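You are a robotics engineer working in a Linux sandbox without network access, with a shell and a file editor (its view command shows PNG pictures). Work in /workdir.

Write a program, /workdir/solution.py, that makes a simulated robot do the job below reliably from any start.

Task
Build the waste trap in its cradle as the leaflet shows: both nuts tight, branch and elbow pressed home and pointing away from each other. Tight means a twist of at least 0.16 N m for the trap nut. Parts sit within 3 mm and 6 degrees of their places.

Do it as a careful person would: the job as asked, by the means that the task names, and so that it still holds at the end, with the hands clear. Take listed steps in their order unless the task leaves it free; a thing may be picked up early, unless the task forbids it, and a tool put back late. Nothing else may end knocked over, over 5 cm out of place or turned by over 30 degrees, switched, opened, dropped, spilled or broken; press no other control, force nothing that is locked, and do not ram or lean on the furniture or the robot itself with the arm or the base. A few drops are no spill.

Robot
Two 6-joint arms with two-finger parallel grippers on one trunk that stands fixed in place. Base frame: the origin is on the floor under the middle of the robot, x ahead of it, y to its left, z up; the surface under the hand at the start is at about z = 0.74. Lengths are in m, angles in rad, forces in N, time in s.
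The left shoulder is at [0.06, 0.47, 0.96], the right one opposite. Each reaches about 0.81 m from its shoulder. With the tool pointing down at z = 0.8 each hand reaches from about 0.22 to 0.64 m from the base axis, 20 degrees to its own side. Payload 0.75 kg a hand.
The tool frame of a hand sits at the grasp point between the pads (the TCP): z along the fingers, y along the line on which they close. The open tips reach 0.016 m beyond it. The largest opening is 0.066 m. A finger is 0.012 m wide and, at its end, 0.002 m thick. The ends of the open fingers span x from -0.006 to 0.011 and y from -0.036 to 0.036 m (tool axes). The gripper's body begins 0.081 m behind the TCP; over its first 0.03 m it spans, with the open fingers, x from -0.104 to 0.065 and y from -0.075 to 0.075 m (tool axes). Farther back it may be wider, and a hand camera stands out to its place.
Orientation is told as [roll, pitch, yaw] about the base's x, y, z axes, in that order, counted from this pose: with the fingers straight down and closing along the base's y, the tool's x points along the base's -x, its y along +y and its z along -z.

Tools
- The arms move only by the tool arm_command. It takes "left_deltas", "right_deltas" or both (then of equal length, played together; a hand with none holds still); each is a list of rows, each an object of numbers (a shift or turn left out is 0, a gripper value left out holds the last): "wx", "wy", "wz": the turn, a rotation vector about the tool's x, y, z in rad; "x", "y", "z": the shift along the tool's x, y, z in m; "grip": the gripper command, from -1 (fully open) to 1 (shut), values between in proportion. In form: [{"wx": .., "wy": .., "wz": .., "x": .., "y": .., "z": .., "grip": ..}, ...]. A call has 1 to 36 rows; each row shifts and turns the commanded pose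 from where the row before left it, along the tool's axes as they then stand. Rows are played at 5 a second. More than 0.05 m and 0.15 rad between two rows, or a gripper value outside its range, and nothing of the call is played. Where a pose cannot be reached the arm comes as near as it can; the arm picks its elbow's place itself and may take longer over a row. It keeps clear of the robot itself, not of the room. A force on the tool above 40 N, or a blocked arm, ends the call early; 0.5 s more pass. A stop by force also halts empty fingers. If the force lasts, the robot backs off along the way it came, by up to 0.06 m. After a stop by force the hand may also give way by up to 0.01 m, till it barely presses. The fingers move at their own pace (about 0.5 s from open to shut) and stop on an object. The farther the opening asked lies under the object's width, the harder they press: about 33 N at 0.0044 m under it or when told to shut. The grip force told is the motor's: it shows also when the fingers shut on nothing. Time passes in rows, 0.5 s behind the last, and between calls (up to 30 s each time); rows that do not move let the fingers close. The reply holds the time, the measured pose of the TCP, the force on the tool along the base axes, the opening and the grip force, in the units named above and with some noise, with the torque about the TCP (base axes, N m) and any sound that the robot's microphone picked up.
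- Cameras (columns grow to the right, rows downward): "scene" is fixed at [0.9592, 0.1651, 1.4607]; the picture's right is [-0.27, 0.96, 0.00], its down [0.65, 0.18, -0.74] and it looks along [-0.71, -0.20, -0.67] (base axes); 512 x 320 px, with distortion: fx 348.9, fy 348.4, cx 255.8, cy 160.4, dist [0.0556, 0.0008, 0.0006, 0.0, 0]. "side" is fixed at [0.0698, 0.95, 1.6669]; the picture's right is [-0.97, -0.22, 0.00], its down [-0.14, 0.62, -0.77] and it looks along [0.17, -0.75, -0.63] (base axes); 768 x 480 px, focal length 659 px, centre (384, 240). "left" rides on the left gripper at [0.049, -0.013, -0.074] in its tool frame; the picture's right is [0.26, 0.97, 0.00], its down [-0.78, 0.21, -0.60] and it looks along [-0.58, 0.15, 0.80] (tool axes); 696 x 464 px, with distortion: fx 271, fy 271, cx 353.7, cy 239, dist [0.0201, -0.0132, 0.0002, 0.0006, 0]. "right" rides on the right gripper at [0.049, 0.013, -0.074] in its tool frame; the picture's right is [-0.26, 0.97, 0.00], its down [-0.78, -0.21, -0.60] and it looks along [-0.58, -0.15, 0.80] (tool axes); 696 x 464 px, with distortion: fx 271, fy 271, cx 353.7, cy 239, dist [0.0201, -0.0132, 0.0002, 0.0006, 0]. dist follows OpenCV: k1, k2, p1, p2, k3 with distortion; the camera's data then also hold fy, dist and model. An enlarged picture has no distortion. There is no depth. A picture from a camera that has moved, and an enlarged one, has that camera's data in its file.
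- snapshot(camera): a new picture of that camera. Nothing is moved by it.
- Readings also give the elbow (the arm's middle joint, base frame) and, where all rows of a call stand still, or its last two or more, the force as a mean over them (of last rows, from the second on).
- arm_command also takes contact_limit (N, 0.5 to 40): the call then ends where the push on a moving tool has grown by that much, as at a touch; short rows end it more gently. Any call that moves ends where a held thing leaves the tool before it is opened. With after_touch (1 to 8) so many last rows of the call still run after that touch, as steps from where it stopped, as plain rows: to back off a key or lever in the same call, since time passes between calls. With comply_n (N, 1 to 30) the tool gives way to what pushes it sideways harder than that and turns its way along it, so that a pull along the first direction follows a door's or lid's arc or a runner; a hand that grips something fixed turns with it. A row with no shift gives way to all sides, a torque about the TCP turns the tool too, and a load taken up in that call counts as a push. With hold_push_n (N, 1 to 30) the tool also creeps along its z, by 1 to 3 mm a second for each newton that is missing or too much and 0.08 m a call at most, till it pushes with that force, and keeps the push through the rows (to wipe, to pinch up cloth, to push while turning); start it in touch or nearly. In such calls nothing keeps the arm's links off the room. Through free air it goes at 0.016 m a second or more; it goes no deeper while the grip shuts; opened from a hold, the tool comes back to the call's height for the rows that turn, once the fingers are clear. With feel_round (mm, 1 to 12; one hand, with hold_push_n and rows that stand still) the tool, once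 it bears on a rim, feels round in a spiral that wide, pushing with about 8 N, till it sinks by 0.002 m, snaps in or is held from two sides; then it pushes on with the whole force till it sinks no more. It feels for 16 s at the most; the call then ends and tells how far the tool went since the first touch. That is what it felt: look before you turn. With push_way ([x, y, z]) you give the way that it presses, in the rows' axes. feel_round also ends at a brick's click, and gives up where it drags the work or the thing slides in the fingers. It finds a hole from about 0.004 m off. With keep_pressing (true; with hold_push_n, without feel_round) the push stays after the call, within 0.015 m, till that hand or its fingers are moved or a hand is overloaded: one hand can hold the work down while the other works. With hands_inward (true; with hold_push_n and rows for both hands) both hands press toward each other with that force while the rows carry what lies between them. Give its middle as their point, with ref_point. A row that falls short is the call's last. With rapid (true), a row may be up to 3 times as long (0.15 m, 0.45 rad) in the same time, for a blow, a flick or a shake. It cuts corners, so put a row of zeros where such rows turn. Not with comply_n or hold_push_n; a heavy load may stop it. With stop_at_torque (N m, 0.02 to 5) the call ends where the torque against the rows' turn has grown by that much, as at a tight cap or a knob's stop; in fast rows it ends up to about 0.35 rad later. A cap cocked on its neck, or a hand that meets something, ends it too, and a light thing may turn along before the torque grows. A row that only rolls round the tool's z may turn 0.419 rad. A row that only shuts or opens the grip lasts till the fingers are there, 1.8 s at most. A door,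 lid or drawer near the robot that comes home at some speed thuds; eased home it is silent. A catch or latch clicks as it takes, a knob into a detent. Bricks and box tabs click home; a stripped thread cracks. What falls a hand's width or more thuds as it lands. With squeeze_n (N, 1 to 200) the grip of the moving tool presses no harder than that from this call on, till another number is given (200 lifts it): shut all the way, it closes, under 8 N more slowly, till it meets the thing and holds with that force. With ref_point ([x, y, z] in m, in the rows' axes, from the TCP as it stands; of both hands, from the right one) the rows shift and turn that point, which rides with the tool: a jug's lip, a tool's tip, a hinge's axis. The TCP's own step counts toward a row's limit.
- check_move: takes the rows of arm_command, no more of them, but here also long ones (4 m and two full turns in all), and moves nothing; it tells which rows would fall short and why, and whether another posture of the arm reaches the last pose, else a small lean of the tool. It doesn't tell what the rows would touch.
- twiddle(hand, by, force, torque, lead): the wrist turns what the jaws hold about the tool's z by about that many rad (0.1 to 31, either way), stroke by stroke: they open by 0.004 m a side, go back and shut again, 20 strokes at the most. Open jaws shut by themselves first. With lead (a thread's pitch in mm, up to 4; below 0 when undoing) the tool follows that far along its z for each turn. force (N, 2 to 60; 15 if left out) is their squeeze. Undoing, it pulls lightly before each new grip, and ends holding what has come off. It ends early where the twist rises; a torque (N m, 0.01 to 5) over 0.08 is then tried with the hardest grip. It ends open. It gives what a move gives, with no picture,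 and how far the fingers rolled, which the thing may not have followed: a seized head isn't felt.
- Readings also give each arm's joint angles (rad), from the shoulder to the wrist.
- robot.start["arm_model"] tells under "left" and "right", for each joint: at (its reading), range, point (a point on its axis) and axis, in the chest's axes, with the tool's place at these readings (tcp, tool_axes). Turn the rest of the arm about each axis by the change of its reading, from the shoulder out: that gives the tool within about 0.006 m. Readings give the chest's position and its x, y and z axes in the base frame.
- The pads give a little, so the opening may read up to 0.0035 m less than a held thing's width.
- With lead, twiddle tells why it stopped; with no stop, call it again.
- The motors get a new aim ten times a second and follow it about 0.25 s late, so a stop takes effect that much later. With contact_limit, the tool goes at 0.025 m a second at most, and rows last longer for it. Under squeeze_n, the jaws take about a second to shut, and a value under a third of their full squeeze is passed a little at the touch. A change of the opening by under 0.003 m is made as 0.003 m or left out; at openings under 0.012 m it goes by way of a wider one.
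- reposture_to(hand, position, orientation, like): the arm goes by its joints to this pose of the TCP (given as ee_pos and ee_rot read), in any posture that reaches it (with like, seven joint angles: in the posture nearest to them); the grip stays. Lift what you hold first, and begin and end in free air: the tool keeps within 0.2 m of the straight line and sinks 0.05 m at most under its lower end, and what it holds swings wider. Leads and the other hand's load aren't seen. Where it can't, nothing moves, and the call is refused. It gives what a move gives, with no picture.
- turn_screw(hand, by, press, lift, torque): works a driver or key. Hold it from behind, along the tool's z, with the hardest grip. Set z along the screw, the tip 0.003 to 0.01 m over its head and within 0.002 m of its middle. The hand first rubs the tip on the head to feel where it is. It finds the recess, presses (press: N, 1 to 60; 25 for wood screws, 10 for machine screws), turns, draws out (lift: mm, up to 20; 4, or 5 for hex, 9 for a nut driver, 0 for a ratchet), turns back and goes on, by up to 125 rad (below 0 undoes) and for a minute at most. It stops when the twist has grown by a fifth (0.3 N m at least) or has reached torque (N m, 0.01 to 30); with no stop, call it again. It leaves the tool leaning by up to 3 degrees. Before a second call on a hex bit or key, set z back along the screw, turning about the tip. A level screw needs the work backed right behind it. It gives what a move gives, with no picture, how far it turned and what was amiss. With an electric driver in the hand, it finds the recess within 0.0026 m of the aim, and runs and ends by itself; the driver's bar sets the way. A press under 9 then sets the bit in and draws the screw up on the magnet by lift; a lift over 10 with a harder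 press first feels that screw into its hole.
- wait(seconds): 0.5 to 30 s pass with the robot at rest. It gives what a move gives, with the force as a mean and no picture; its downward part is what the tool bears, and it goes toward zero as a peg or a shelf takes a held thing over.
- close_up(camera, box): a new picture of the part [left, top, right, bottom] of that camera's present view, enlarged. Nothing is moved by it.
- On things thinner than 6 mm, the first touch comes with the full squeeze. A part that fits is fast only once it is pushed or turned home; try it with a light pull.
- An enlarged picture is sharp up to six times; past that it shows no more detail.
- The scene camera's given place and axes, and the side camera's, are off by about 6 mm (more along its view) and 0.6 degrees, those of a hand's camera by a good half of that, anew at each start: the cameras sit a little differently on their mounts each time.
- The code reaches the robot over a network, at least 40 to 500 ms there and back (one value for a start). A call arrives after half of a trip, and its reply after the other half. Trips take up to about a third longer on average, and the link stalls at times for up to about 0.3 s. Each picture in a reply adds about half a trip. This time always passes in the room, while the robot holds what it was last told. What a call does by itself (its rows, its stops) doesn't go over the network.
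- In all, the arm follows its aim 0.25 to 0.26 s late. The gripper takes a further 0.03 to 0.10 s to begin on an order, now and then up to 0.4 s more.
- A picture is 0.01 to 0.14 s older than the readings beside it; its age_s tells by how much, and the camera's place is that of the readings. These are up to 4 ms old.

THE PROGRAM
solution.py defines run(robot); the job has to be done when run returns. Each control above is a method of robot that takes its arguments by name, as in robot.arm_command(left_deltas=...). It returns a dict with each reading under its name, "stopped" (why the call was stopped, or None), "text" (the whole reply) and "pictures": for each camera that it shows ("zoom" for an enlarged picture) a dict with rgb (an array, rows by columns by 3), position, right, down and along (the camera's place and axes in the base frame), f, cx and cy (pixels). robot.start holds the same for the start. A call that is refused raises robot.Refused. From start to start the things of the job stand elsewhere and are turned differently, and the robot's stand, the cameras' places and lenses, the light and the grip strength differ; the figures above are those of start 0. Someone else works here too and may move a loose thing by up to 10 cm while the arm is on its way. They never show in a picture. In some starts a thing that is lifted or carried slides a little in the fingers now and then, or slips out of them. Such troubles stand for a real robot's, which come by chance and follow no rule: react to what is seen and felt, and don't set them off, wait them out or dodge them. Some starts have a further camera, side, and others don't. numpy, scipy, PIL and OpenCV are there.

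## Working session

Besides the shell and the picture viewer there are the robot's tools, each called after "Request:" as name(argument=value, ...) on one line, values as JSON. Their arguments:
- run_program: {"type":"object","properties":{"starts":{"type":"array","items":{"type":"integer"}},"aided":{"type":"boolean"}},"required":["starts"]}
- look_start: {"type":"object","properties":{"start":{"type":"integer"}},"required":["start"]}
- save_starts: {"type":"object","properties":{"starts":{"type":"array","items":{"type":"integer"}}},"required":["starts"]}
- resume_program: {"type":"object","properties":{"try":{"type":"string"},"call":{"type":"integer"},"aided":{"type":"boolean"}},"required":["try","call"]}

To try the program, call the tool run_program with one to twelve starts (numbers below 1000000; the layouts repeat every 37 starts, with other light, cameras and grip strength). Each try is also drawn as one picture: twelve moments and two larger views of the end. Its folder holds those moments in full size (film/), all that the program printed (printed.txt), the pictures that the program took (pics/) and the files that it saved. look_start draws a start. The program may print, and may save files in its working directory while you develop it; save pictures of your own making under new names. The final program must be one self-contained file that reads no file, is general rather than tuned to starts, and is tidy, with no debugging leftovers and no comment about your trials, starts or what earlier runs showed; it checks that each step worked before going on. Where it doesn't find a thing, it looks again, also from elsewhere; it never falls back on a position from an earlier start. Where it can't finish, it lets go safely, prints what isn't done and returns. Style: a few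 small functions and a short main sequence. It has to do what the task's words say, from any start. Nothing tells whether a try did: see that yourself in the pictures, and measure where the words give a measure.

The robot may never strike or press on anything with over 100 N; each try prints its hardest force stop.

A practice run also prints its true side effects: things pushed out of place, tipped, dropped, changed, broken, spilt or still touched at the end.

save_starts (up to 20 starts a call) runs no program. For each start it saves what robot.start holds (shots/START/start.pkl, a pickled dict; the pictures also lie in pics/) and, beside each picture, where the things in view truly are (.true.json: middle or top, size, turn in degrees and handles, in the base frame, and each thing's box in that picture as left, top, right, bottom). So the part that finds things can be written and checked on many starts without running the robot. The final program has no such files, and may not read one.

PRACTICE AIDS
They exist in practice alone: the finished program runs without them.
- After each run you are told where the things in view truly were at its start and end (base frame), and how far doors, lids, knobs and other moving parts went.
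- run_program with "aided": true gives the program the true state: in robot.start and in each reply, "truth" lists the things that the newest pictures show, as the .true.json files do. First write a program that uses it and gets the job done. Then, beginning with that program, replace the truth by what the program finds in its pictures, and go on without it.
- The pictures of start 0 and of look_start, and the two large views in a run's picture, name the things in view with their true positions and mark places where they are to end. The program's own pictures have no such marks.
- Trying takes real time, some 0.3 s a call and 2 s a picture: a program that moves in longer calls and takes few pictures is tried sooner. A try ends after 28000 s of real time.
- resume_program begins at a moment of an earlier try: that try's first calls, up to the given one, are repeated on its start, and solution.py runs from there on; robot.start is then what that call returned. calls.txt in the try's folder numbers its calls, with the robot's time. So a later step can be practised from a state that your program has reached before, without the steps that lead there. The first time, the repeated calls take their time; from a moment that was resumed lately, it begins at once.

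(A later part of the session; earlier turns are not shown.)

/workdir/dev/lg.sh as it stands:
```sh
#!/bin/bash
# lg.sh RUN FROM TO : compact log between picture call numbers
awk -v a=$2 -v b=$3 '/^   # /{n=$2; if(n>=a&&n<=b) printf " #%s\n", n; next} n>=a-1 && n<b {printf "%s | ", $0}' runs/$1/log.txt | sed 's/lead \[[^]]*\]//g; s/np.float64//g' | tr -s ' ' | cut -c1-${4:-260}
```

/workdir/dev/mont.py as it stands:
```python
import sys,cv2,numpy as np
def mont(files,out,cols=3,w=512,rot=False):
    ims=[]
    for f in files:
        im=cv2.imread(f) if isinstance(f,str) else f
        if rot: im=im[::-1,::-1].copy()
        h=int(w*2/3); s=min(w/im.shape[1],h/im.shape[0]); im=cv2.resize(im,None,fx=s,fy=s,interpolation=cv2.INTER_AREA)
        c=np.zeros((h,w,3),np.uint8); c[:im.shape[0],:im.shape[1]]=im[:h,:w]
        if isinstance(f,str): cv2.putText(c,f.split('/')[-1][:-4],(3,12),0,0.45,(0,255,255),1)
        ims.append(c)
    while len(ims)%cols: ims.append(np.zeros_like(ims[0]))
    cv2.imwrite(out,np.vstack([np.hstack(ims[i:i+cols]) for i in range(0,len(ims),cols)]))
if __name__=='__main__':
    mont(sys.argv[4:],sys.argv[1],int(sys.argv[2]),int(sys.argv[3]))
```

View /tmp/m.png

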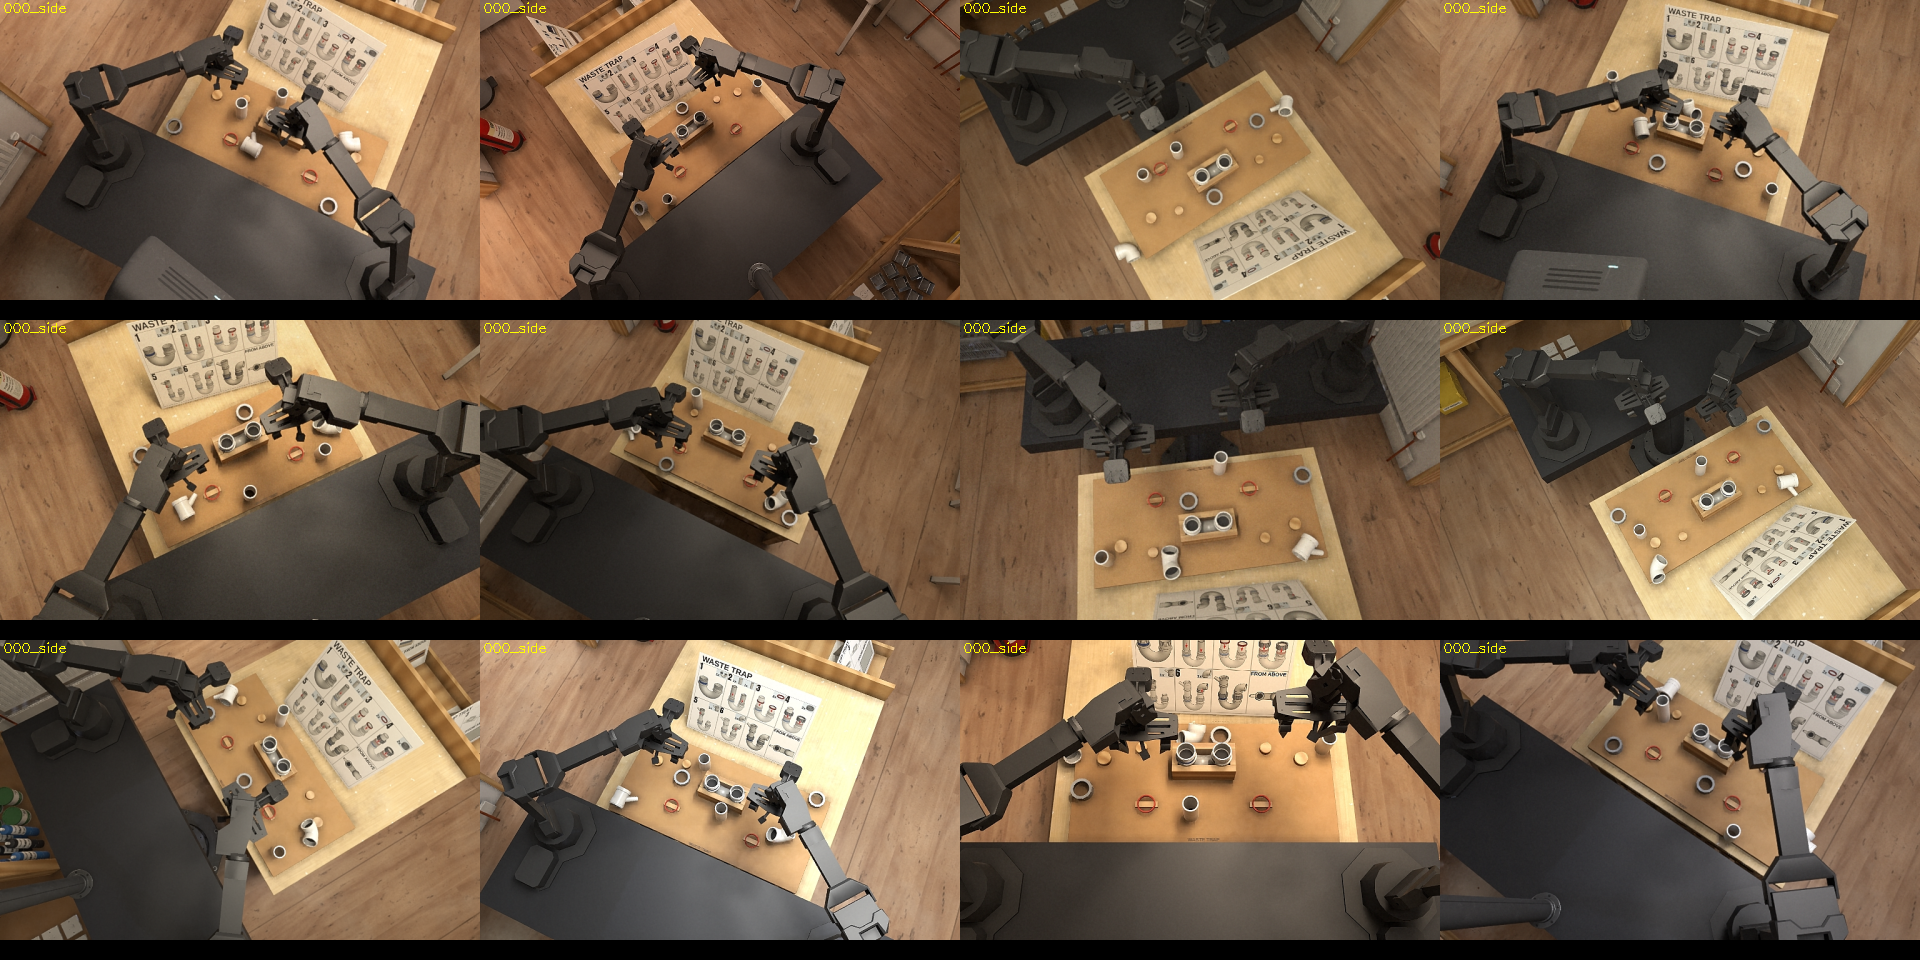

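```bash
cd /workdir; dev/lg.sh 031_start23 140 215 260; sed -n '186,196p' runs/031_start23/calls.txt; cd runs/031_start23; ls v1[6-9]*; python3 ../../dev/mont.py /tmp/m.png 4 480 $(ls v1[7-9]* | tail -12)
```

```text
 #140
lower [1.02 1.07 1.45] [ -4. -24. -5. 3. 2. -1.] | load 0.83 gap 0.0385 [-0.02 -0.05 0.01] [-0.01 -0.19] | base 0.69 [1.15 0.5 0.98] [ 0.11 -0.19] | #142
lower [-0.37 0.73 -0.13] [ -2. -22. -13. -0. 11. -2.] | load 0.81 gap 0.0385 [ 0.14 0.15 -0.1 ] [0.38 0.02] | base 0.68 [0.61 0.83 0. ] [0.26 0. ] | #144
lower [-1.13 -0.59 -1.41] [ -2. -24. -3. -2. -4. -1.] | load 0.81 gap 0.0385 [-0.27 -0.14 0.16] [-0.08 0.31] | base 0.68 [0.97 0.65 1.17] [0.07 0.15] | #146
lower [-0.12 -1.58 -1.36] [ -0. -22. -14. 0. 2. -0.] | load 0.83 gap 0.0385 [ 0.08 0.07 -0.06] [-0.04 -0.05] | base 0.69 [1.02 0.59 0.44] [ 0.18 -0.1 ] | #148
lower [0.18 0.03 1.97] [ -1. -24. -13. 2. 3. -1.] | load 0.84 gap 0.0385 [ 0.02 0. -0.04] [-0.08 -0.1 ] | base 0.67 [ 0.45 0.2 -0.02] [ 0.17 -0.09] | #150
lower [ 0.43 0.3 -1.18] [ -0. -22. -9. 1. -3. 1.] | load 0.80 gap 0.0385 [-0.1 -0.06 0.07] [-0.18 -0.08] | base 0.68 [ 0.96 0.17 -0.06] [ 0.2 -0.21] | #152
lower [-0.02 0.31 -3.28] [ -0. -21. -9. -0. -1. 1.] | down t 224.9 tcp [ 562.17 -138.62 895.16] F [4.5, 3.9, 9.6] M [-0.02, 0.41, -0.02] gap 0.0385 29.4 | SEAT short 0.79 [1.31 0.51 0.28] [ 0.11 -0.3 ] | #158
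== state 158 pipes | plan washer right cost 5.0 pitch 30 lean 30 [-22.1 3.3 14.44] 1 | plan washer right cost 4.1 pitch 30 lean 30 [22.1 3.3 14.44] 1 | relook washer True 0.85 [-1.87 0.73 1.72] [449.37 54.53 771.36] | #162
plan washer right cost 4.5 pitch 30 lean 30 [-22.1 3.3 14.44] 1 | plan washer right cost 4.5 pitch 30 lean 30 [-22.1 3.3 14.44] 1 | relook washer True 0.90 [-0.8 -0.06 -1.29] [448.57 54.47 770.07] | #167
relook washer True 0.92 [ 0.48 0.54 -0.05] [449.04 55.01 770.01] | #169
relook washer True 0.90 [-0.52 -0.31 -0.44] [448.53 54.7 769.57] | #171
 miss [-1.59 0.27 3.97] | relook washer True 0.90 [ 0.12 -0.31 -0.16] [448.64 54.4 769.42] | #173
 miss [5.1 1.51 2.74] | relook washer True 0.89 [-0.55 0.4 0.02] [448.1 54.8 769.44] | #175
 miss [1.33 0.05 0.8 ] | relook washer True 0.90 [-0.05 0.18 0.03] [448.05 54.98 769.47] | #177
 miss [-0.66 -1.78 -0.13] | shut t 258.6 tcp [423.86 57.38 785.35] F [-2.5, -3.3, 0.7] M [0.27, -0.2, -0.09] gap 0.0022 30.1 | load 0.91 gap 0.0022 [ 1.54 1.07 -1.32] [-1.34 0.36] | #180
carry [0.07] [1] lean 31 yaw -30 | load 0.92 gap 0.0022 [ 0.01 -0.02 0.1 ] [0.69 0.7 ] | base 0.79 [ 0.35 0.59 -2.16] [2. 0.69] | #184
lower [-1.76 -1.42 19.97] [ -1. -9. 8. 3. -16. -2.] | load 0.92 gap 0.0022 [ 0.01 0.02 -0.03] [0.33 0.17] | base 0.83 [-0.99 0.24 -2.07] [0.2 0.05] | #186
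lower [0.2 0.69 3.69] [ -1. -50. -1. 2. -8. 2.] | load 0.93 gap 0.0022 [-0.59 -0.28 -1.03] [-2.35 1.87] | base 0.86 [ 0.23 0.31 -0.33] [ 0.46 -0.08] | #188
lower [-0.39 0.49 -2.65] [ -1. -23. -5. 1. 1. 1.] | SEAT washer 0.01 [ 0.03 -0.63 72.33] [-1.32 1.12] | #193
plan washer right cost 4.1 pitch 30 lean 30 [22.1 3.3 14.44] 1 | relook washer True 0.83 [-0.7 1.43 -0.15] [ 452.33 -244.49 770.44] | #196
 #197
plan washer right cost 4.2 pitch 30 lean 30 [22.1 3.3 14.44] 1 | plan washer right cost 4.2 pitch 30 lean 30 [22.1 3.3 14.44] 1 | relook washer True 0.88 [-0.68 -0.86 0.27] [ 451.65 -245.34 770.71] | #200
relook washer True 0.91 [-0.18 -0.4 0.27] [ 451.47 -245.75 770.98] | #202
relook washer True 0.92 [0.77 0.29 0.18] [ 452.24 -245.46 771.17] | #204
 miss [-1.84 -1.41 2.86] | relook washer True 0.92 [-0.81 -0.08 -0.41] [ 451.43 -245.53 770.76] | #206
 miss [0.51 0.78 0.92] | relook washer True 0.92 [ 0.53 -0.11 -0.08] [ 451.96 -245.65 770.67] | #208
 miss [-0.03 -0.76 -0.46] | shut t 296.5 tcp [ 472.42 -242.2 787.35] F [3.7, 0.2, 0.3] M [0.09, 0.31, 0.07] gap 0.002 30.0 | load 0.89 gap 0.0018 [ 1.74 0.82 -0.04] [-0.86 2.65] | #211
carry [0.] [1] lean 32 yaw -75 | load 0.84 gap 0.0018 [ 0.12 -0.08 0.46] [0.64 1.39] | base 0.37 [-2.92 0.4 13.29] [-3.89 -1.66] | #215
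186 267.7 s close_up
187 269.2 s arm_command
188 269.4 s close_up
189 270.9 s arm_command
190 273.1 s arm_command
191 274.6 s arm_command
192 276.2 s reposture_to
193 276.5 s close_up
194 278.9 s arm_command
195 280.5 s reposture_to
196 280.8 s close_up
v162_relook.jpg
v167_relook.jpg
v169_relook.jpg
v171_relook.jpg
v173_relook.jpg
v175_relook.jpg
v177_relook.jpg
v180_sight.jpg
v184_sight.jpg
v186_sight.jpg
v188_sight.jpg
v193_seat.jpg
v196_relook.jpg
v197_wide.jpg
```

View /tmp/m.png

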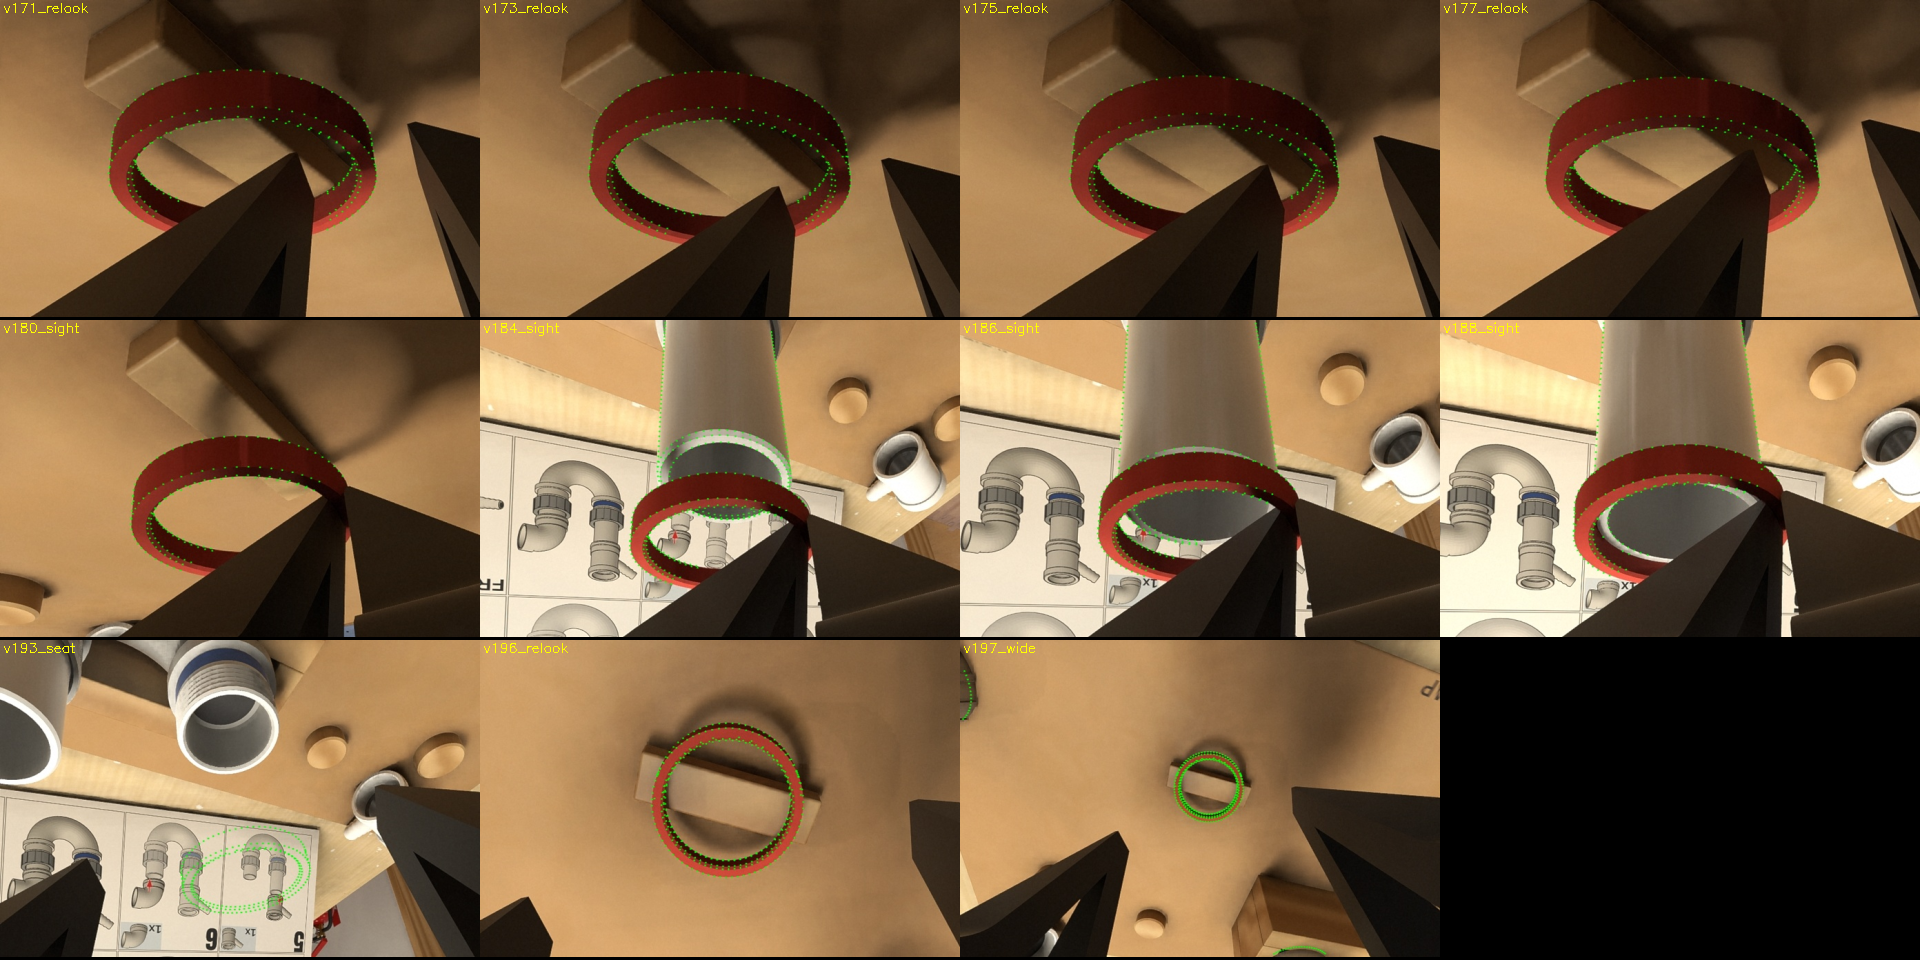

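```bash
cd /workdir; dev/lg.sh 031_start4 395 440 330; grep -n STOP runs/031_start4/log.txt | cut -c1-330 | head -5; cd runs/031_start4;  python3 ../../dev/mont.py /tmp/m.png 4 480 $(ls v40* v41* v42* | head -8)
```

```text
 #397
 miss [-0.23 -0.3 0.82] | == state 399 tight | plan branch left cost 1.7 pitch 52 lean 37 [ 0. 0. 32.] 1 | relook branch True 0.69 [-0.16 -0.32 1.27] [372.27 179.17 780.77] | #403
plan branch left cost 1.6 pitch 52 lean 38 [ 0. 0. 32.] 1 | plan branch left cost 1.6 pitch 52 lean 38 [ 0. 0. 32.] 1 | relook branch True 0.63 [-2.05 4.05 -6.88] [370.22 183.22 773.89] | #408
plan branch left cost 1.4 pitch 52 lean 36 [ 0. 0. 32.] 1 | relook branch True 0.63 [-1.66 2.2 25.15] [368.56 185.42 799.04] | #411
plan branch left cost 2.1 pitch -45 lean 43 [ 0. 0. 57.] 1 | relook branch True 0.51 [ 4.3 -6.82 -20.08] [372.86 178.6 778.95] | #416
plan branch left cost 1.9 pitch 52 lean 38 [ 0. 0. 32.] 1 | relook branch True 0.63 [-6.35 9.54 22.16] [366.51 188.14 801.11] | #421
STOP stopped in row 27 (left hand): the force on the tool passed its limit at 52 N (the readings are from after the stop); the commanded pose is now the measured one ["left joints allow a turn about the tool's z of: [2.094, -3.84]", 'stops so far: 1, the hardest at 52 N', 'stopped in row 27 (left hand): the force on the tool pas
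plan branch left cost 1.7 pitch 52 lean 37 [ 0. 0. 32.] 1 | plan branch left cost 1.7 pitch 52 lean 37 [ 0. 0. 32.] 1 | relook branch True 0.63 [-9.67 20.52 -7.38] [364.8 196.29 772.3 ] | #433
plan branch left cost 1.5 pitch 52 lean 38 [ 0. 0. 32.] 1 | relook branch True 0.64 [ 8.02 -17.04 1.19] [372.83 179.25 773.49] | #436
plan branch left cost 1.8 pitch 52 lean 36 [ 0. 0. 32.] 1 | relook branch True 0.65 [-2.36 2.61 26.32] [370.47 181.85 799.81] | #439
plan branch left cost 2.2 pitch -45 lean 44 [ 0. 0. 57.] 1 | relook branch True 0.52 [ 5.14 -7.06 -21.93] [375.6 174.79 777.88] | 
317:STOP stopped in row 31 (left hand): the torque grew by the amount asked; the commanded pose is now the measured one ["left joints allow a turn about the tool's z of: [1.047, -4.887]", 'stopped in row 31 (left hand): the torque grew by the amount asked; the commanded pose is now the measured one']
323:STOP stopped in row 3 (left hand): the torque grew by the amount asked; the commanded pose is now the measured one ["left joints allow a turn about the tool's z of: [4.887, -1.047]", 'stopped in row 3 (left hand): the torque grew by the amount asked; the commanded pose is now the measured one']
417:STOP stopped in row 7 (right hand): the torque grew by the amount asked; the commanded pose is now the measured one ["right joints allow a turn about the tool's z of: [3.84, -2.094]", 'stopped in row 7 (right hand): the torque grew by the amount asked; the commanded pose is now the measured one']
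423:STOP stopped in row 3 (right hand): the torque grew by the amount asked; the commanded pose is now the measured one ["right joints allow a turn about the tool's z of: [4.189, -1.745]", 'stopped in row 3 (right hand): the torque grew by the amount asked; the commanded pose is now the measured one']
445:STOP stopped in row 27 (left hand): the force on the tool passed its limit at 52 N (the readings are from after the stop); the commanded pose is now the measured one ["left joints allow a turn about the tool's z of: [2.094, -3.84]", 'stops so far: 1, the hardest at 52 N', 'stopped in row 27 (left hand): the force on the tool
```

View /tmp/m.png

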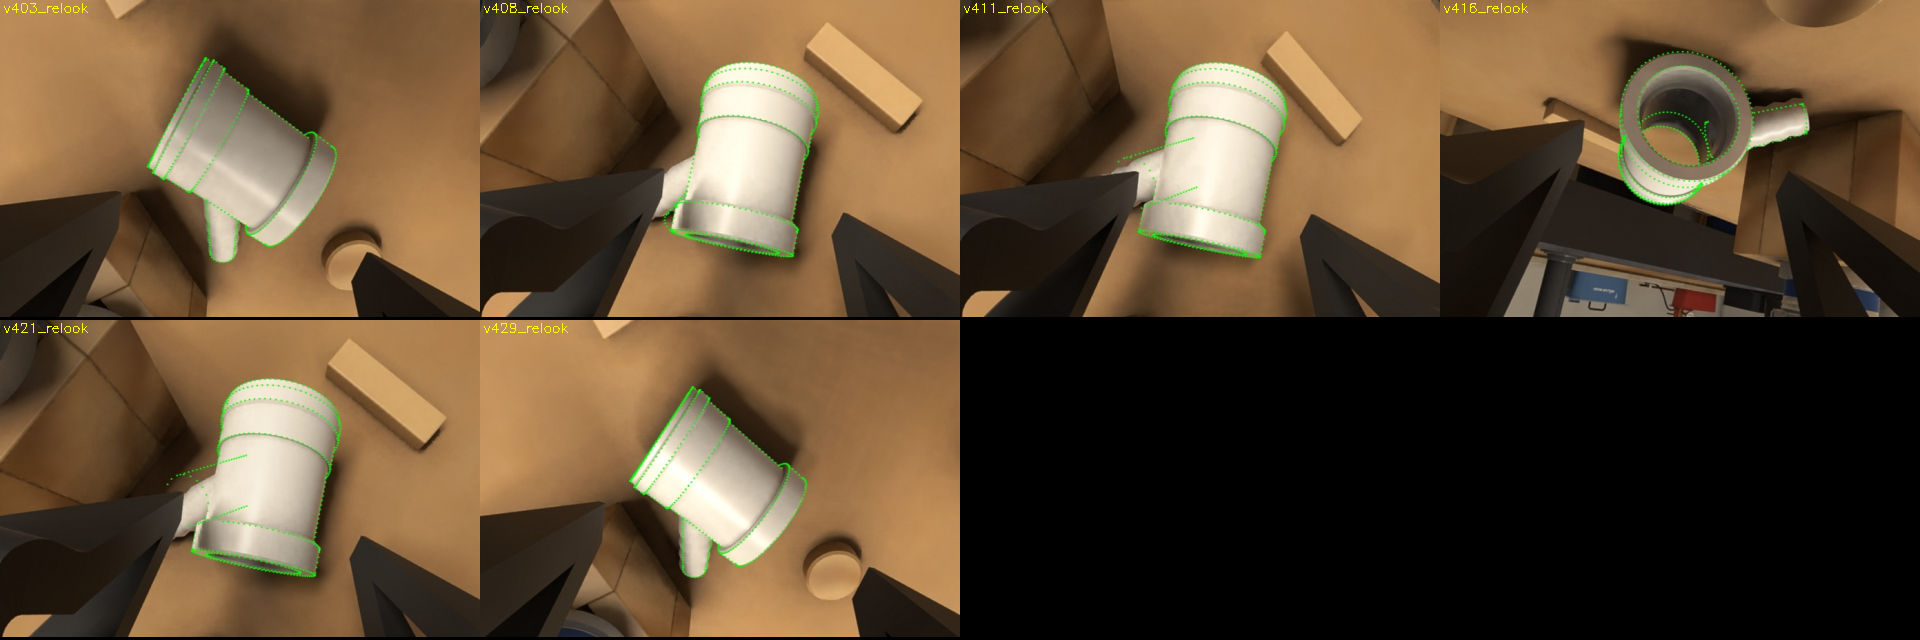

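```bash
cd /workdir; dev/lg.sh 031_start10 185 260 200 | cut -c1-200; echo ------; dev/lg.sh 031_start10 400 470 200
```

```text
relook short True 0.79 [0.49 0.61 0.84] [ 616.56 -246.39 795.68] | #186
relook short True 0.77 [ 0.06 1.18 -0.33] [ 616.61 -245.21 795.35] | #188
 miss [-2.48 -0.56 -0.49] | relook short True 0.79 [-0.38 0.16 -0.44] [ 616.23 -245.06 794.91] | #190
 miss [-0.19 0.32 -0.21] | shut t 266.5 tcp [ 616.71 -246.2 817.85] F [-5.0, -2.4, -0.2] M [0.09, 0.24, 0.22] gap 0.0389 32.6 | load 0.83 gap 0.0389 [-0.04 -1.19 -0.22] [0.34 0.9 ] | #193
carry [1.09] [1] lean 46 yaw -15 | load 0.79 gap 0.0389 [-0.01 0.11 -0.04] [1.8 1.71] | base 0.73 [ 0.83 -0.89 0.47] [-0.13 0.51] | #197
lower [-2.86 -3.36 0.45] [ 1. -32. 4. 17. -11. -12.] | load 0.78 gap 0.0389 [ 0.08 -0.07 -0.08] [0.42 0.47] | base 0.71 [ 0.82 -0.86 1.27] [-0.17 0.31] | #199
lower [-0.26 1.02 1.46] [ -1. -28. 1. 12. -5. -10.] | load 0.77 gap 0.0389 [ 0.01 -0.03 0. ] [0.58 0.16] | base 0.70 [ 0.64 -1.15 0.76] [-0.1 0.31] | #201
lower [-0.27 1.66 2.06] [ -3. -28. -2. 7. 2. -10.] | load 0.78 gap 0.0389 [-0.02 0.12 0.04] [1. 0.48] | base 0.71 [ 0.26 -0.37 0.71] [-0.18 0.36] | #203
lower [-0.52 -1.85 0.99] [ -1. -28. -3. 4. -5. -7.] | load 0.78 gap 0.0389 [-0.01 -0.06 -0.05] [0.29 0.4 ] | base 0.71 [ 0.22 -0.76 0.51] [-0.16 0.37] | #205
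lower [ 1.41 -1.26 1.84] [ 2. -28. -3. 8. -6. -8.] | load 0.78 gap 0.0389 [ 0.06 -0.01 0.05] [0.29 0.49] | base 0.73 [-0.01 -0.83 0.58] [-0.1 0.41] | #207
lower [0.44 0.18 1.78] [ 1. -28. -3. 14. -5. -13.] | load 0.73 gap 0.0389 [ 0.3 0.06 -0.38] [-0.17 -0.2 ] | base 0.72 [ 0.16 -0.94 0.25] [-0.13 0.38] | #209
lower [-0.88 1.16 -1.9 ] [ -0. -28. 1. 8. -8. -5.] | load 0.74 gap 0.0389 [-0.39 -0.06 0.46] [0.3 0.44] | base 0.60 [-0.92 -0.01 -0.87] [-0.18 1.24] | #211
lower [-0.78 -1.38 -1.3 ] [ -3. -28. -11. 6. -1. -0.] | load 0.77 gap 0.0389 [ 0.03 -0.03 -0.18] [ 0.11 -0.35] | base 0.71 [-0.72 -0.76 0.22] [-0.21 0.36] | #213
lower [-0.08 1.94 2.27] [ -3. -28. -9. 2. -0. 3.] | load 0.77 gap 0.0389 [0.04 0.05 0.08] [0.5 0.4] | base 0.60 [-0.41 0.25 0.13] [-0.12 1.25] | #215
lower [-0.35 -2.23 1.55] [ -1. -28. -9. -0. -6. 5.] | load 0.79 gap 0.0389 [-0.04 -0. -0.06] [0.17 0.14] | base 0.71 [-0.59 -1.24 -0.46] [-0.23 0.46] | #217
lower [1.02 0.3 3.28] [ 0. -28. -4. 13. -10. -12.] | load 0.75 gap 0.0389 [-0.09 0.08 -0.18] [ 0.21 -0.86] | base 0.68 [-0.88 -0.95 -0.13] [-0.22 0.36] | #219
lower [1.73 1.64 4.41] [ 0. -28. -0. 6. -6. -8.] | load 0.79 gap 0.0389 [ 0.13 -0.15 0.22] [-0.14 0.57] | base 0.71 [-0.22 -1.01 -0.11] [-0.16 0.37] | #221
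lower [0.23 0.11 1.11] [ 2. -28. -5. -5. 1. 4.] | load 0.74 gap 0.0389 [ 0.35 0.12 -0.36] [-0.23 0.17] | base 0.71 [ 0.06 -0.96 -0.06] [-0.1 0.34] | #223
lower [-0.97 0.47 -0.99] [ -1. -28. 8. 12. -12. -12.] | load 0.75 gap 0.0389 [-0.29 -0.07 0.32] [-0.24 0.18] | base 0.73 [-0.3 -0.98 0.7 ] [-0.16 0.31] | #225
lower [-0.71 0.6 -1.31] [ -5. -26. -5. 11. 2. -7.] | load 0.78 gap 0.0389 [-0.07 0. 0.14] [-0.52 -0.17] | base 0.70 [-0.2 -0.61 1.02] [-0.29 0.34] | #227
lower [ 1.25 0.6 -0.68] [ -5. -26. 7. 19. -5. -14.] | load 0.79 gap 0.0389 [-0.13 0.04 -0.32] [-0.19 -0.39] | base 0.70 [ 0.18 -1.19 0.35] [-0.29 0.26] | #229
lower [ 0.25 -2.89 10.85] [ -1. -50. -18. 4. 6. 9.] | load 0.79 gap 0.0389 [0.04 0.01 0.34] [0.6 0.98] | base 0.71 [ 0.45 -1.13 -0. ] [-0.06 0.43] | #231
lower [-2.42 -2.39 0.4 ] [ 4. -6. -20. -4. 5. 11.] | load 0.76 gap 0.0389 [ 0.07 -0.03 -0.1 ] [-0.06 -0.01] | base 0.69 [ 0.32 -1.45 0.46] [-0.24 0.33] | #233
lower [0.13 1.4 4.09] [ 2. -29. -12. 5. -1. -0.] | load 0.77 gap 0.0389 [-0.11 0.06 -0.19] [-0.27 -0.69] | base 0.68 [-0.69 -0.53 0.24] [-0.3 0.32] | #235
lower [0.34 2.2 5.17] [ -2. -29. -5. 5. -1. 0.] | load 0.77 gap 0.0389 [ 0.12 -0.08 0.2 ] [-0.15 0.21] | base 0.70 [-0.95 -0.55 0.27] [-0.22 0.35] | #237
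lower [1.23 0.66 3.96] [ -2. -29. 1. 8. -4. -9.] | load 0.79 gap 0.0389 [-0.02 0.01 -0.06] [-0.09 -0.11] | base 0.71 [-0.78 -1.11 -0.04] [-0.16 0.46] | #239
lower [0.24 1.02 2.78] [ -1. -29. 1. 3. -2. -0.] | load 0.78 gap 0.0389 [ 0.05 -0. 0.06] [-0.16 0.12] | base 0.71 [ 0.59 -1.27 1.43] [-0.21 0.27] | #241
lower [-0.32 -0.01 1.69] [ -1. -27. 1. 2. 0. 4.] | load 0.74 gap 0.0389 [-0.44 0.06 0.47] [-0.3 -0.33] | base 0.71 [ 0.39 -1.38 1.19] [-0.2 0.22] | #243
lower [-0.13 0.46 -2.55] [ -0. -27. 6. 8. -8. -5.] | TROUBLE short it does not find its seat | carry [1.06] [1] lean 46 yaw 60 | load 0.77 gap 0.0389 [ 0.01 0.02 -0.24] [ 0.41 -0.02] | #248
SEAT short 0.20 [-2.5 1.9 28.36] [0.01 0.85] | #257
plan short right cost 3.2 pitch 22 lean 23 [ 0. 0. 53.] 1 | relook short True 0.84 [-1.94 -0.41 -0.8 ] [336.32 4.4 795.29] | #260
------
 miss [-4.48 -1.04 3.31] | relook nut True 0.84 [ 0.73 -0.3 0.15] [308.49 206.65 771.62] | #401
 miss [1.19 0.12 0.06] | shut t 481.2 tcp [305.24 204.54 781.12] F [10.0, -5.8, -1.0] M [0.17, 0.36, -0.08] gap 0.0542 32.6 | load 0.83 gap 0.0542 [-0.77 -0.14 0.08] [-1.39 0.03] | #404
carry [0.2] [1] lean 15 yaw 75 | load 0.84 gap 0.0542 [0.25 0.01 0.02] [ 2.16 -2.05] | base 0.93 [0.9 0.89 0.58] [-0.15 -0.48] | #408
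lower [-1.05 1.27 -0.85] [ -1. -39. 3. -5. -8. 8.] | load 0.86 gap 0.0542 [ 0.06 0.11 -0.11] [ 1.92 -1.66] | base 0.95 [ 0.8 0.21 -0.15] [-0.16 -0.79] | #410
lower [-1.04 0.52 -2.4 ] [ 0. -22. -14. -4. 4. 5.] | load 0.85 gap 0.0542 [-0.19 -0.18 0.13] [ 2.08 -1.13] | base 0.89 [1.29 0.41 0.09] [ 0.07 -0.61] | #412
lower [-1.71 -1.02 1.65] [ 2. -22. -14. -2. -0. 3.] | load 0.88 gap 0.0542 [ 0.07 -0.03 -0.07] [ 1.57 -1.4 ] | base 0.89 [ 0.79 0.23 -0.42] [ 0.2 -0.68] | #414
lower [1.01 0.35 4.33] [ 2. -22. -7. -5. -6. 8.] | load 0.87 gap 0.0542 [ 0.01 0.02 -0.02] [ 1.27 -1.02] | base 0.84 [ 1.21 -0.1 -0.46] [ 0.45 -1.11] | #416
lower [ 1.06 -0.79 2.06] [ 1. -22. -9. -3. 3. 4.] | load 0.87 gap 0.0542 [ 0.07 0.11 -0.07] [ 1.19 -1.08] | base 0.87 [ 1.2 -0.04 -0.24] [ 0.24 -0.92] | #418
lower [ 0.48 -1.21 1.03] [ 2. -22. -12. -0. 11. -4.] | load 0.85 gap 0.0542 [ 0.04 0.02 -0.03] [ 1.92 -1.79] | base 0.93 [ 0.74 0.36 -0.57] [ 0.05 -0.57] | #420
lower [-1.74 0.4 1.02] [ 4. -22. -14. -3. 1. 1.] | load 0.87 gap 0.0542 [-0.04 -0.04 0.01] [ 1.57 -1.36] | base 0.88 [ 1.02 0.48 -0.75] [ 0.33 -0.96] | #422
lower [ 0.18 -0.01 3.65] [ 5. -22. -9. -8. -4. 10.] | load 0.86 gap 0.0542 [-0.01 0.07 0.06] [ 1.07 -0.75] | base 0.85 [ 0.89 0.11 -0.52] [ 0.37 -0.91] | #424
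lower [ 2.51 -0.41 1. ] [ 2. -22. 7. -3. -11. 2.] | load 0.87 gap 0.0542 [-0.01 0.02 0.01] [ 1.07 -0.78] | base 0.85 [ 0.9 0.08 -0.53] [ 0.3 -0.9] | #426
lower [ 2.51 -0.39 0.99] [ -1. -22. 2. -2. 3. 1.] | load 0.86 gap 0.0542 [ 0.06 -0.01 -0.02] [ 1.79 -1.42] | base 0.87 [-1.52 1.66 -0.22] [-1.38 0.02] | #428
lower [ 2.58 -0.51 0.16] [ -3. -22. -2. 0. 4. 3.] | load 0.78 gap 0.0542 [ 0.02 0.01 -0.1 ] [ 2.88 -2.29] | base 0.69 [-2.85 2.31 0.21] [-2.46 -1.06] | #430
lower [-0.62 0.83 -1.04] [ -3. -22. -10. -1. -3. 3.] | load 0.80 gap 0.0542 [-0.07 -0.11 0.24] [ 2.97 -2.07] | base 0.69 [-2.42 1.96 -0.02] [-1.9 -0.87] | #432
lower [-0.71 0.82 -0.36] [ -3. -22. -17. -2. -0. 9.] | load 0.85 gap 0.0542 [ 0.06 0.06 -0.2 ] [ 2.49 -1.99] | base 0.92 [ 0.2 0.69 -0.97] [ 0.18 -0.62] | #434
lower [-3.08 0.51 3.38] [ -2. -22. -16. 0. -3. 7.] | load 0.87 gap 0.0542 [ 0.02 -0.03 -0.02] [ 1.28 -1.26] | base 0.89 [ 0.92 0.25 -0.9 ] [ 0.3 -1.06] | #436
lower [-0.03 -1.6 4.76] [ 1. -22. -7. -3. -4. 4.] | load 0.86 gap 0.0542 [-0.04 0.01 0.03] [ 1.04 -1.23] | base 0.82 [ 0.88 -0.77 -1.07] [ 0.69 -1.65] | #438
lower [ 0.29 -0.72 1.99] [ 5. -22. -8. -9. 3. 8.] | load 0.88 gap 0.0542 [ 0.82 0.12 -0.25] [ 2.54 -5.88] | base 0.85 [ 1.66 -0.45 -0.36] [ 0.22 -1. ] | #440
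lower [ 0.5 -1.33 -1.31] [ 4. -20. -0. -8. -2. 6.] | load 0.88 gap 0.0542 [ 0.1 0.03 -0.07] [ 4.51 -3.79] | base 0.87 [ 1.55 -0.66 0.33] [ 0.1 -0.91] | #442
lower [ 0.39 -0.93 -0.82] [ 4. -18. -13. -4. 10. -0.] | load 0.85 gap 0.0542 [-0.01 0.02 0.04] [ 4.86 -4.04] | base 0.96 [ 1.17 -0.34 0.13] [-0.04 -0.73] | #444
lower [-0.4 0.74 -0.86] [ 5. -18. -20. -9. 8. 3.] | load 0.87 gap 0.0542 [ 0. -0.02 -0.01] [ 4.42 -3.26] | base 0.90 [ 1.04 -0.21 -0.26] [ 0.18 -0.85] | #446
lower [ 1.19 -0.94 -0.19] [ 5. -18. -9. -10. -2. 10.] | load 0.90 gap 0.0542 [ 0.24 -0.14 -0.21] [ 1.13 -1.26] | base 0.89 [ 1.31 -0.72 -0.08] [-0.06 -0.32] | #448
lower [0.13 2.65 6.51] [ 1. -52. 3. -3. -8. 2.] | load 0.89 gap 0.0542 [ 0.02 -0.02 -0.04] [ 0.56 -0.35] | base 0.79 [ 1.84 -1.48 0.33] [ 0.7 -1.64] | #450
lower [1.18 1.17 1.69] [ -0. -21. 0. -5. -0. 8.] | load 0.89 gap 0.0542 [-0.02 0.03 -0.01] [ 0.58 -0.29] | base 0.80 [ 1.62 -0.8 0.06] [ 0.52 -1.42] | #452
lower [0.76 0.33 1.4 ] [ -3. -21. -3. -1. 1. 2.] | load 0.87 gap 0.0542 [ 0.04 0.04 -0.01] [ 0.54 -0.74] | base 0.84 [ 1.34 -1.09 -0.56] [ 0.39 -1.16] | #454
lower [ 0.9 -0.51 0.13] [ -3. -21. 9. -2. -9. 7.] | TROUBLE nut it does not find its seat | carry [1.06] [1] lean 23 yaw -0 | load 0.85 gap 0.0542 [-0.07 0. 0.08] [ 0. -0.43] | #460
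SEAT nut 0.30 [-1.79 -6.37 47.44] [ 4.62 -9.59] | #470
```

```bash
cd /workdir; for r in runs/030_* runs/031_*; do echo -n "$r: "; awk '/^carry/{n=0; lean=$0; sub(/.*lean /,"",lean); sub(/ yaw.*/,"",lean)} /^lower/{n++} /^SEAT/{printf "%s(%s):%d ", $2, lean, n}' $r/log.txt; echo; done; dev/lg.sh 031_start2 360 415 190 | sed 's/ | load/ L/; s/gap [0-9.]* //'
```

```text
runs/030_start0: long(30):3 short(23):5 washer(16):4 washer(9):3 nut(15):9 nut(1):3 
runs/030_start1: long(30):4 short(30):3 washer(14):6 washer(2):3 nut(15):5 nut(1):2 
runs/030_start2: long(30):5 short(23):3 washer(9):3 washer(1):4 nut(45):11 
runs/030_start4: long(31):15 
runs/031_start0: long(7):4 short(1):7 washer(8):5 washer(7):9 nut(15):7 nut(0):4 
runs/031_start10: long(8):3 short(46):0 short(23):6 washer(16):9 washer(31):12 nut(23):0 nut(15):19 nut(23):12 branch(39):5 
runs/031_start2: long(8):8 short(1):3 washer(8):5 washer(9):11 nut(15):3 nut(67):24 
runs/031_start23: long(52):5 short(15):11 washer(31):3 washer(32):7 
runs/031_start4: long(8):3 short(15):10 washer(9):3 washer(20):3 nut(15):6 nut(15):4 
runs/031_start7: long(7):3 short(0):14 washer(16):3 washer(16):3 
 #361
carry [0.13] [1] lean 67 yaw 30 L 0.80 [1.52 0.06 0.98] [ 0.98 -1.97] | base 0.84 [ 2.45 -2.1 0.46] [ 1.36 -1.81] | #365
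lower [-2.9 1.69 19.13] [-2. -1. 4. 9. -0. -6.] L 0.87 [-0.01 0.01 0.09] [-0.38 0.1 ] | base 0.00 [0. 0. 0.] [ 0.43 -0.01] | #367
lower [ 3.04 -1.29 6.23] [ 2. -6. -12. 1. -1. -1.] L 0.85 [ 0.19 0.24 -0. ] [-1.38 0.64] | base 0.00 [0. 0. 0.] [ 0.43 -0.01] | #369
lower [3.54 0.16 4.49] [ 2. -29. 5. 10. -1. 0.] L 0.82 [-0.01 -0.28 -0.12] [-0.32 0.4 ] | base 0.00 [0. 0. 0.] [ 0.43 -0.01] | #371
lower [ 0.11 -0.22 1.31] [ 2. -29. 2. 8. 3. 0.] L 0.84 [-0.04 0.07 0.09] [-0.37 0.73] | base 0.00 [0. 0. 0.] [ 0.43 -0.01] | #373
lower [-0.15 0.18 -1.38] [ 3. -27. 6. 11. -4. -7.] L 0.83 [-0.04 -0.07 -0.05] [-0.78 -0.01] | base 0.00 [0. 0. 0.] [ 0.43 -0.01] | #375
lower [ 0.63 0.89 -2.42] [ 2. -27. 6. 2. -5. 1.] L 0.83 [ 0.25 0.15 -0.05] [0.2 0.66] | base 0.00 [0. 0. 0.] [ 0.43 -0.01] | #377
lower [-1.22 -0.2 -2.39] [ -1. -27. -4. 1. 11. 2.] L 0.84 [-0.38 -0.1 0.11] [ 1.01 -0.51] | base 0.00 [0. 0. 0.] [ 0.43 -0.01] | #379
lower [-3.45 -0.17 0.69] [ -3. -25. -12. 7. 10. -2.] L 0.85 [ 0.06 -0.05 -0.07] [ 0.4 -0.43] | base 0.00 [0. 0. 0.] [ 0.43 -0.01] | #381
lower [-0.95 0.15 2.25] [ -3. -25. -16. 1. 6. 0.] L 0.85 [-0.01 0.09 0.11] [-0.55 0.65] | base 0.00 [0. 0. 0.] [ 0.43 -0.01] | #383
lower [ 2.04 -0.63 -0.86] [ 1. -25. -4. 8. -3. -9.] L 0.83 [-0.03 -0.08 -0.03] [-1.37 -0.2 ] | base 0.92 [ 0.57 -0.37 -0. ] [0.35 0.19] | #385
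lower [ 0.8 0.32 17.29] [ 1. -36. 0. 6. 6. 6.] L 0.84 [ 0.13 -0.05 -0.15] [-0.33 0.15] | base 0.00 [0. 0. 0.] [ 0.43 -0.01] | #387
lower [-0.55 -0.7 5.93] [ 1. -1. -3. 8. 6. -2.] L 0.85 [-0.21 0.12 0.22] [-0.65 1. ] | base 0.00 [0. 0. 0.] [ 0.43 -0.01] | #389
lower [ 0.72 -0.8 -1.43] [ 4. -28. 2. 9. -2. -6.] L 0.84 [ 0.17 -0.02 -0.15] [-0.48 0.41] | base 0.00 [0. 0. 0.] [ 0.43 -0.01] | #391
lower [0.11 0.04 0.43] [ 2. -28. 0. 10. 7. -2.] L 0.84 [ 0.08 -0.01 0.03] [-0.51 0.86] | base 0.00 [0. 0. 0.] [ 0.43 -0.01] | #393
lower [-0.42 1.11 -2.42] [ -0. -28. 4. 11. 2. -6.] L 0.84 [ 0.14 -0.04 -0.09] [-0.35 0.2 ] | base 0.00 [0. 0. 0.] [ 0.43 -0.01] | #395
lower [-1.34 0.58 0.6 ] [ -4. -26. -3. 8. 9. 1.] L 0.82 [ 0.58 0.25 -0.08] [-0.39 1.28] | base 0.00 [0. 0. 0.] [ 0.43 -0.01] | #397
lower [-1.17 0.16 0.61] [ -4. -26. -7. 4. 12. 4.] L 0.84 [-0.97 -0.08 0.27] [ 0.55 -1.13] | base 0.00 [0. 0. 0.] [ 0.43 -0.01] | #399
lower [ 1.29 -0.17 3.79] [ -3. -26. -3. 7. 11. -3.] L 0.85 [-0.02 -0.02 0. ] [ 0.4 -0.74] | base 0.00 [0. 0. 0.] [ 0.43 -0.01] | #401
lower [-0.1 -1.14 2.27] [ 0. -26. -5. 6. 6. 0.] L 0.85 [0.01 0.03 0.02] [ 0.28 -0.73] | base 0.00 [0. 0. 0.] [ 0.43 -0.01] | #403
lower [-0.59 -0.41 3.04] [ 3. -24. -10. -2. 1. 6.] L 0.84 [ 0.19 -0.19 -0.73] [-1.01 1.13] | base 0.00 [0. 0. 0.] [ 0.43 -0.01] | #405
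lower [ 2.62 0.1 -1.55] [ 3. -24. -1. -0. 0. 3.] L 0.83 [-0.15 -0.06 0. ] [-1.46 0.1 ] | base 0.96 [ 0.75 -0.66 -0. ] [0.61 0.27] | #407
lower [-0.13 0.36 16.37] [ -2. -34. -1. 11. 11. 4.] L 0.85 [ 0.77 0.38 -0.24] [-0.89 1.81] | base 0.00 [0. 0. 0.] [ 0.43 -0.01] | #409
lower [ 1.45 -0.23 3.41] [ -3. -3. -11. 11. 6. -2.] L 0.84 [-0.63 -0.11 0.31] [-0.8 -0.31] | base 0.00 [0. 0. 0.] [ 0.43 -0.01] | #411
lower [4.27 0.71 6.28] [ -2. -28. 5. 15. 4. -6.] | TROUBLE nut it does not find its seat | SEAT nut 0.82 [-0.84 -0.24 1.46] [ 0.73 -0.57] | 
```

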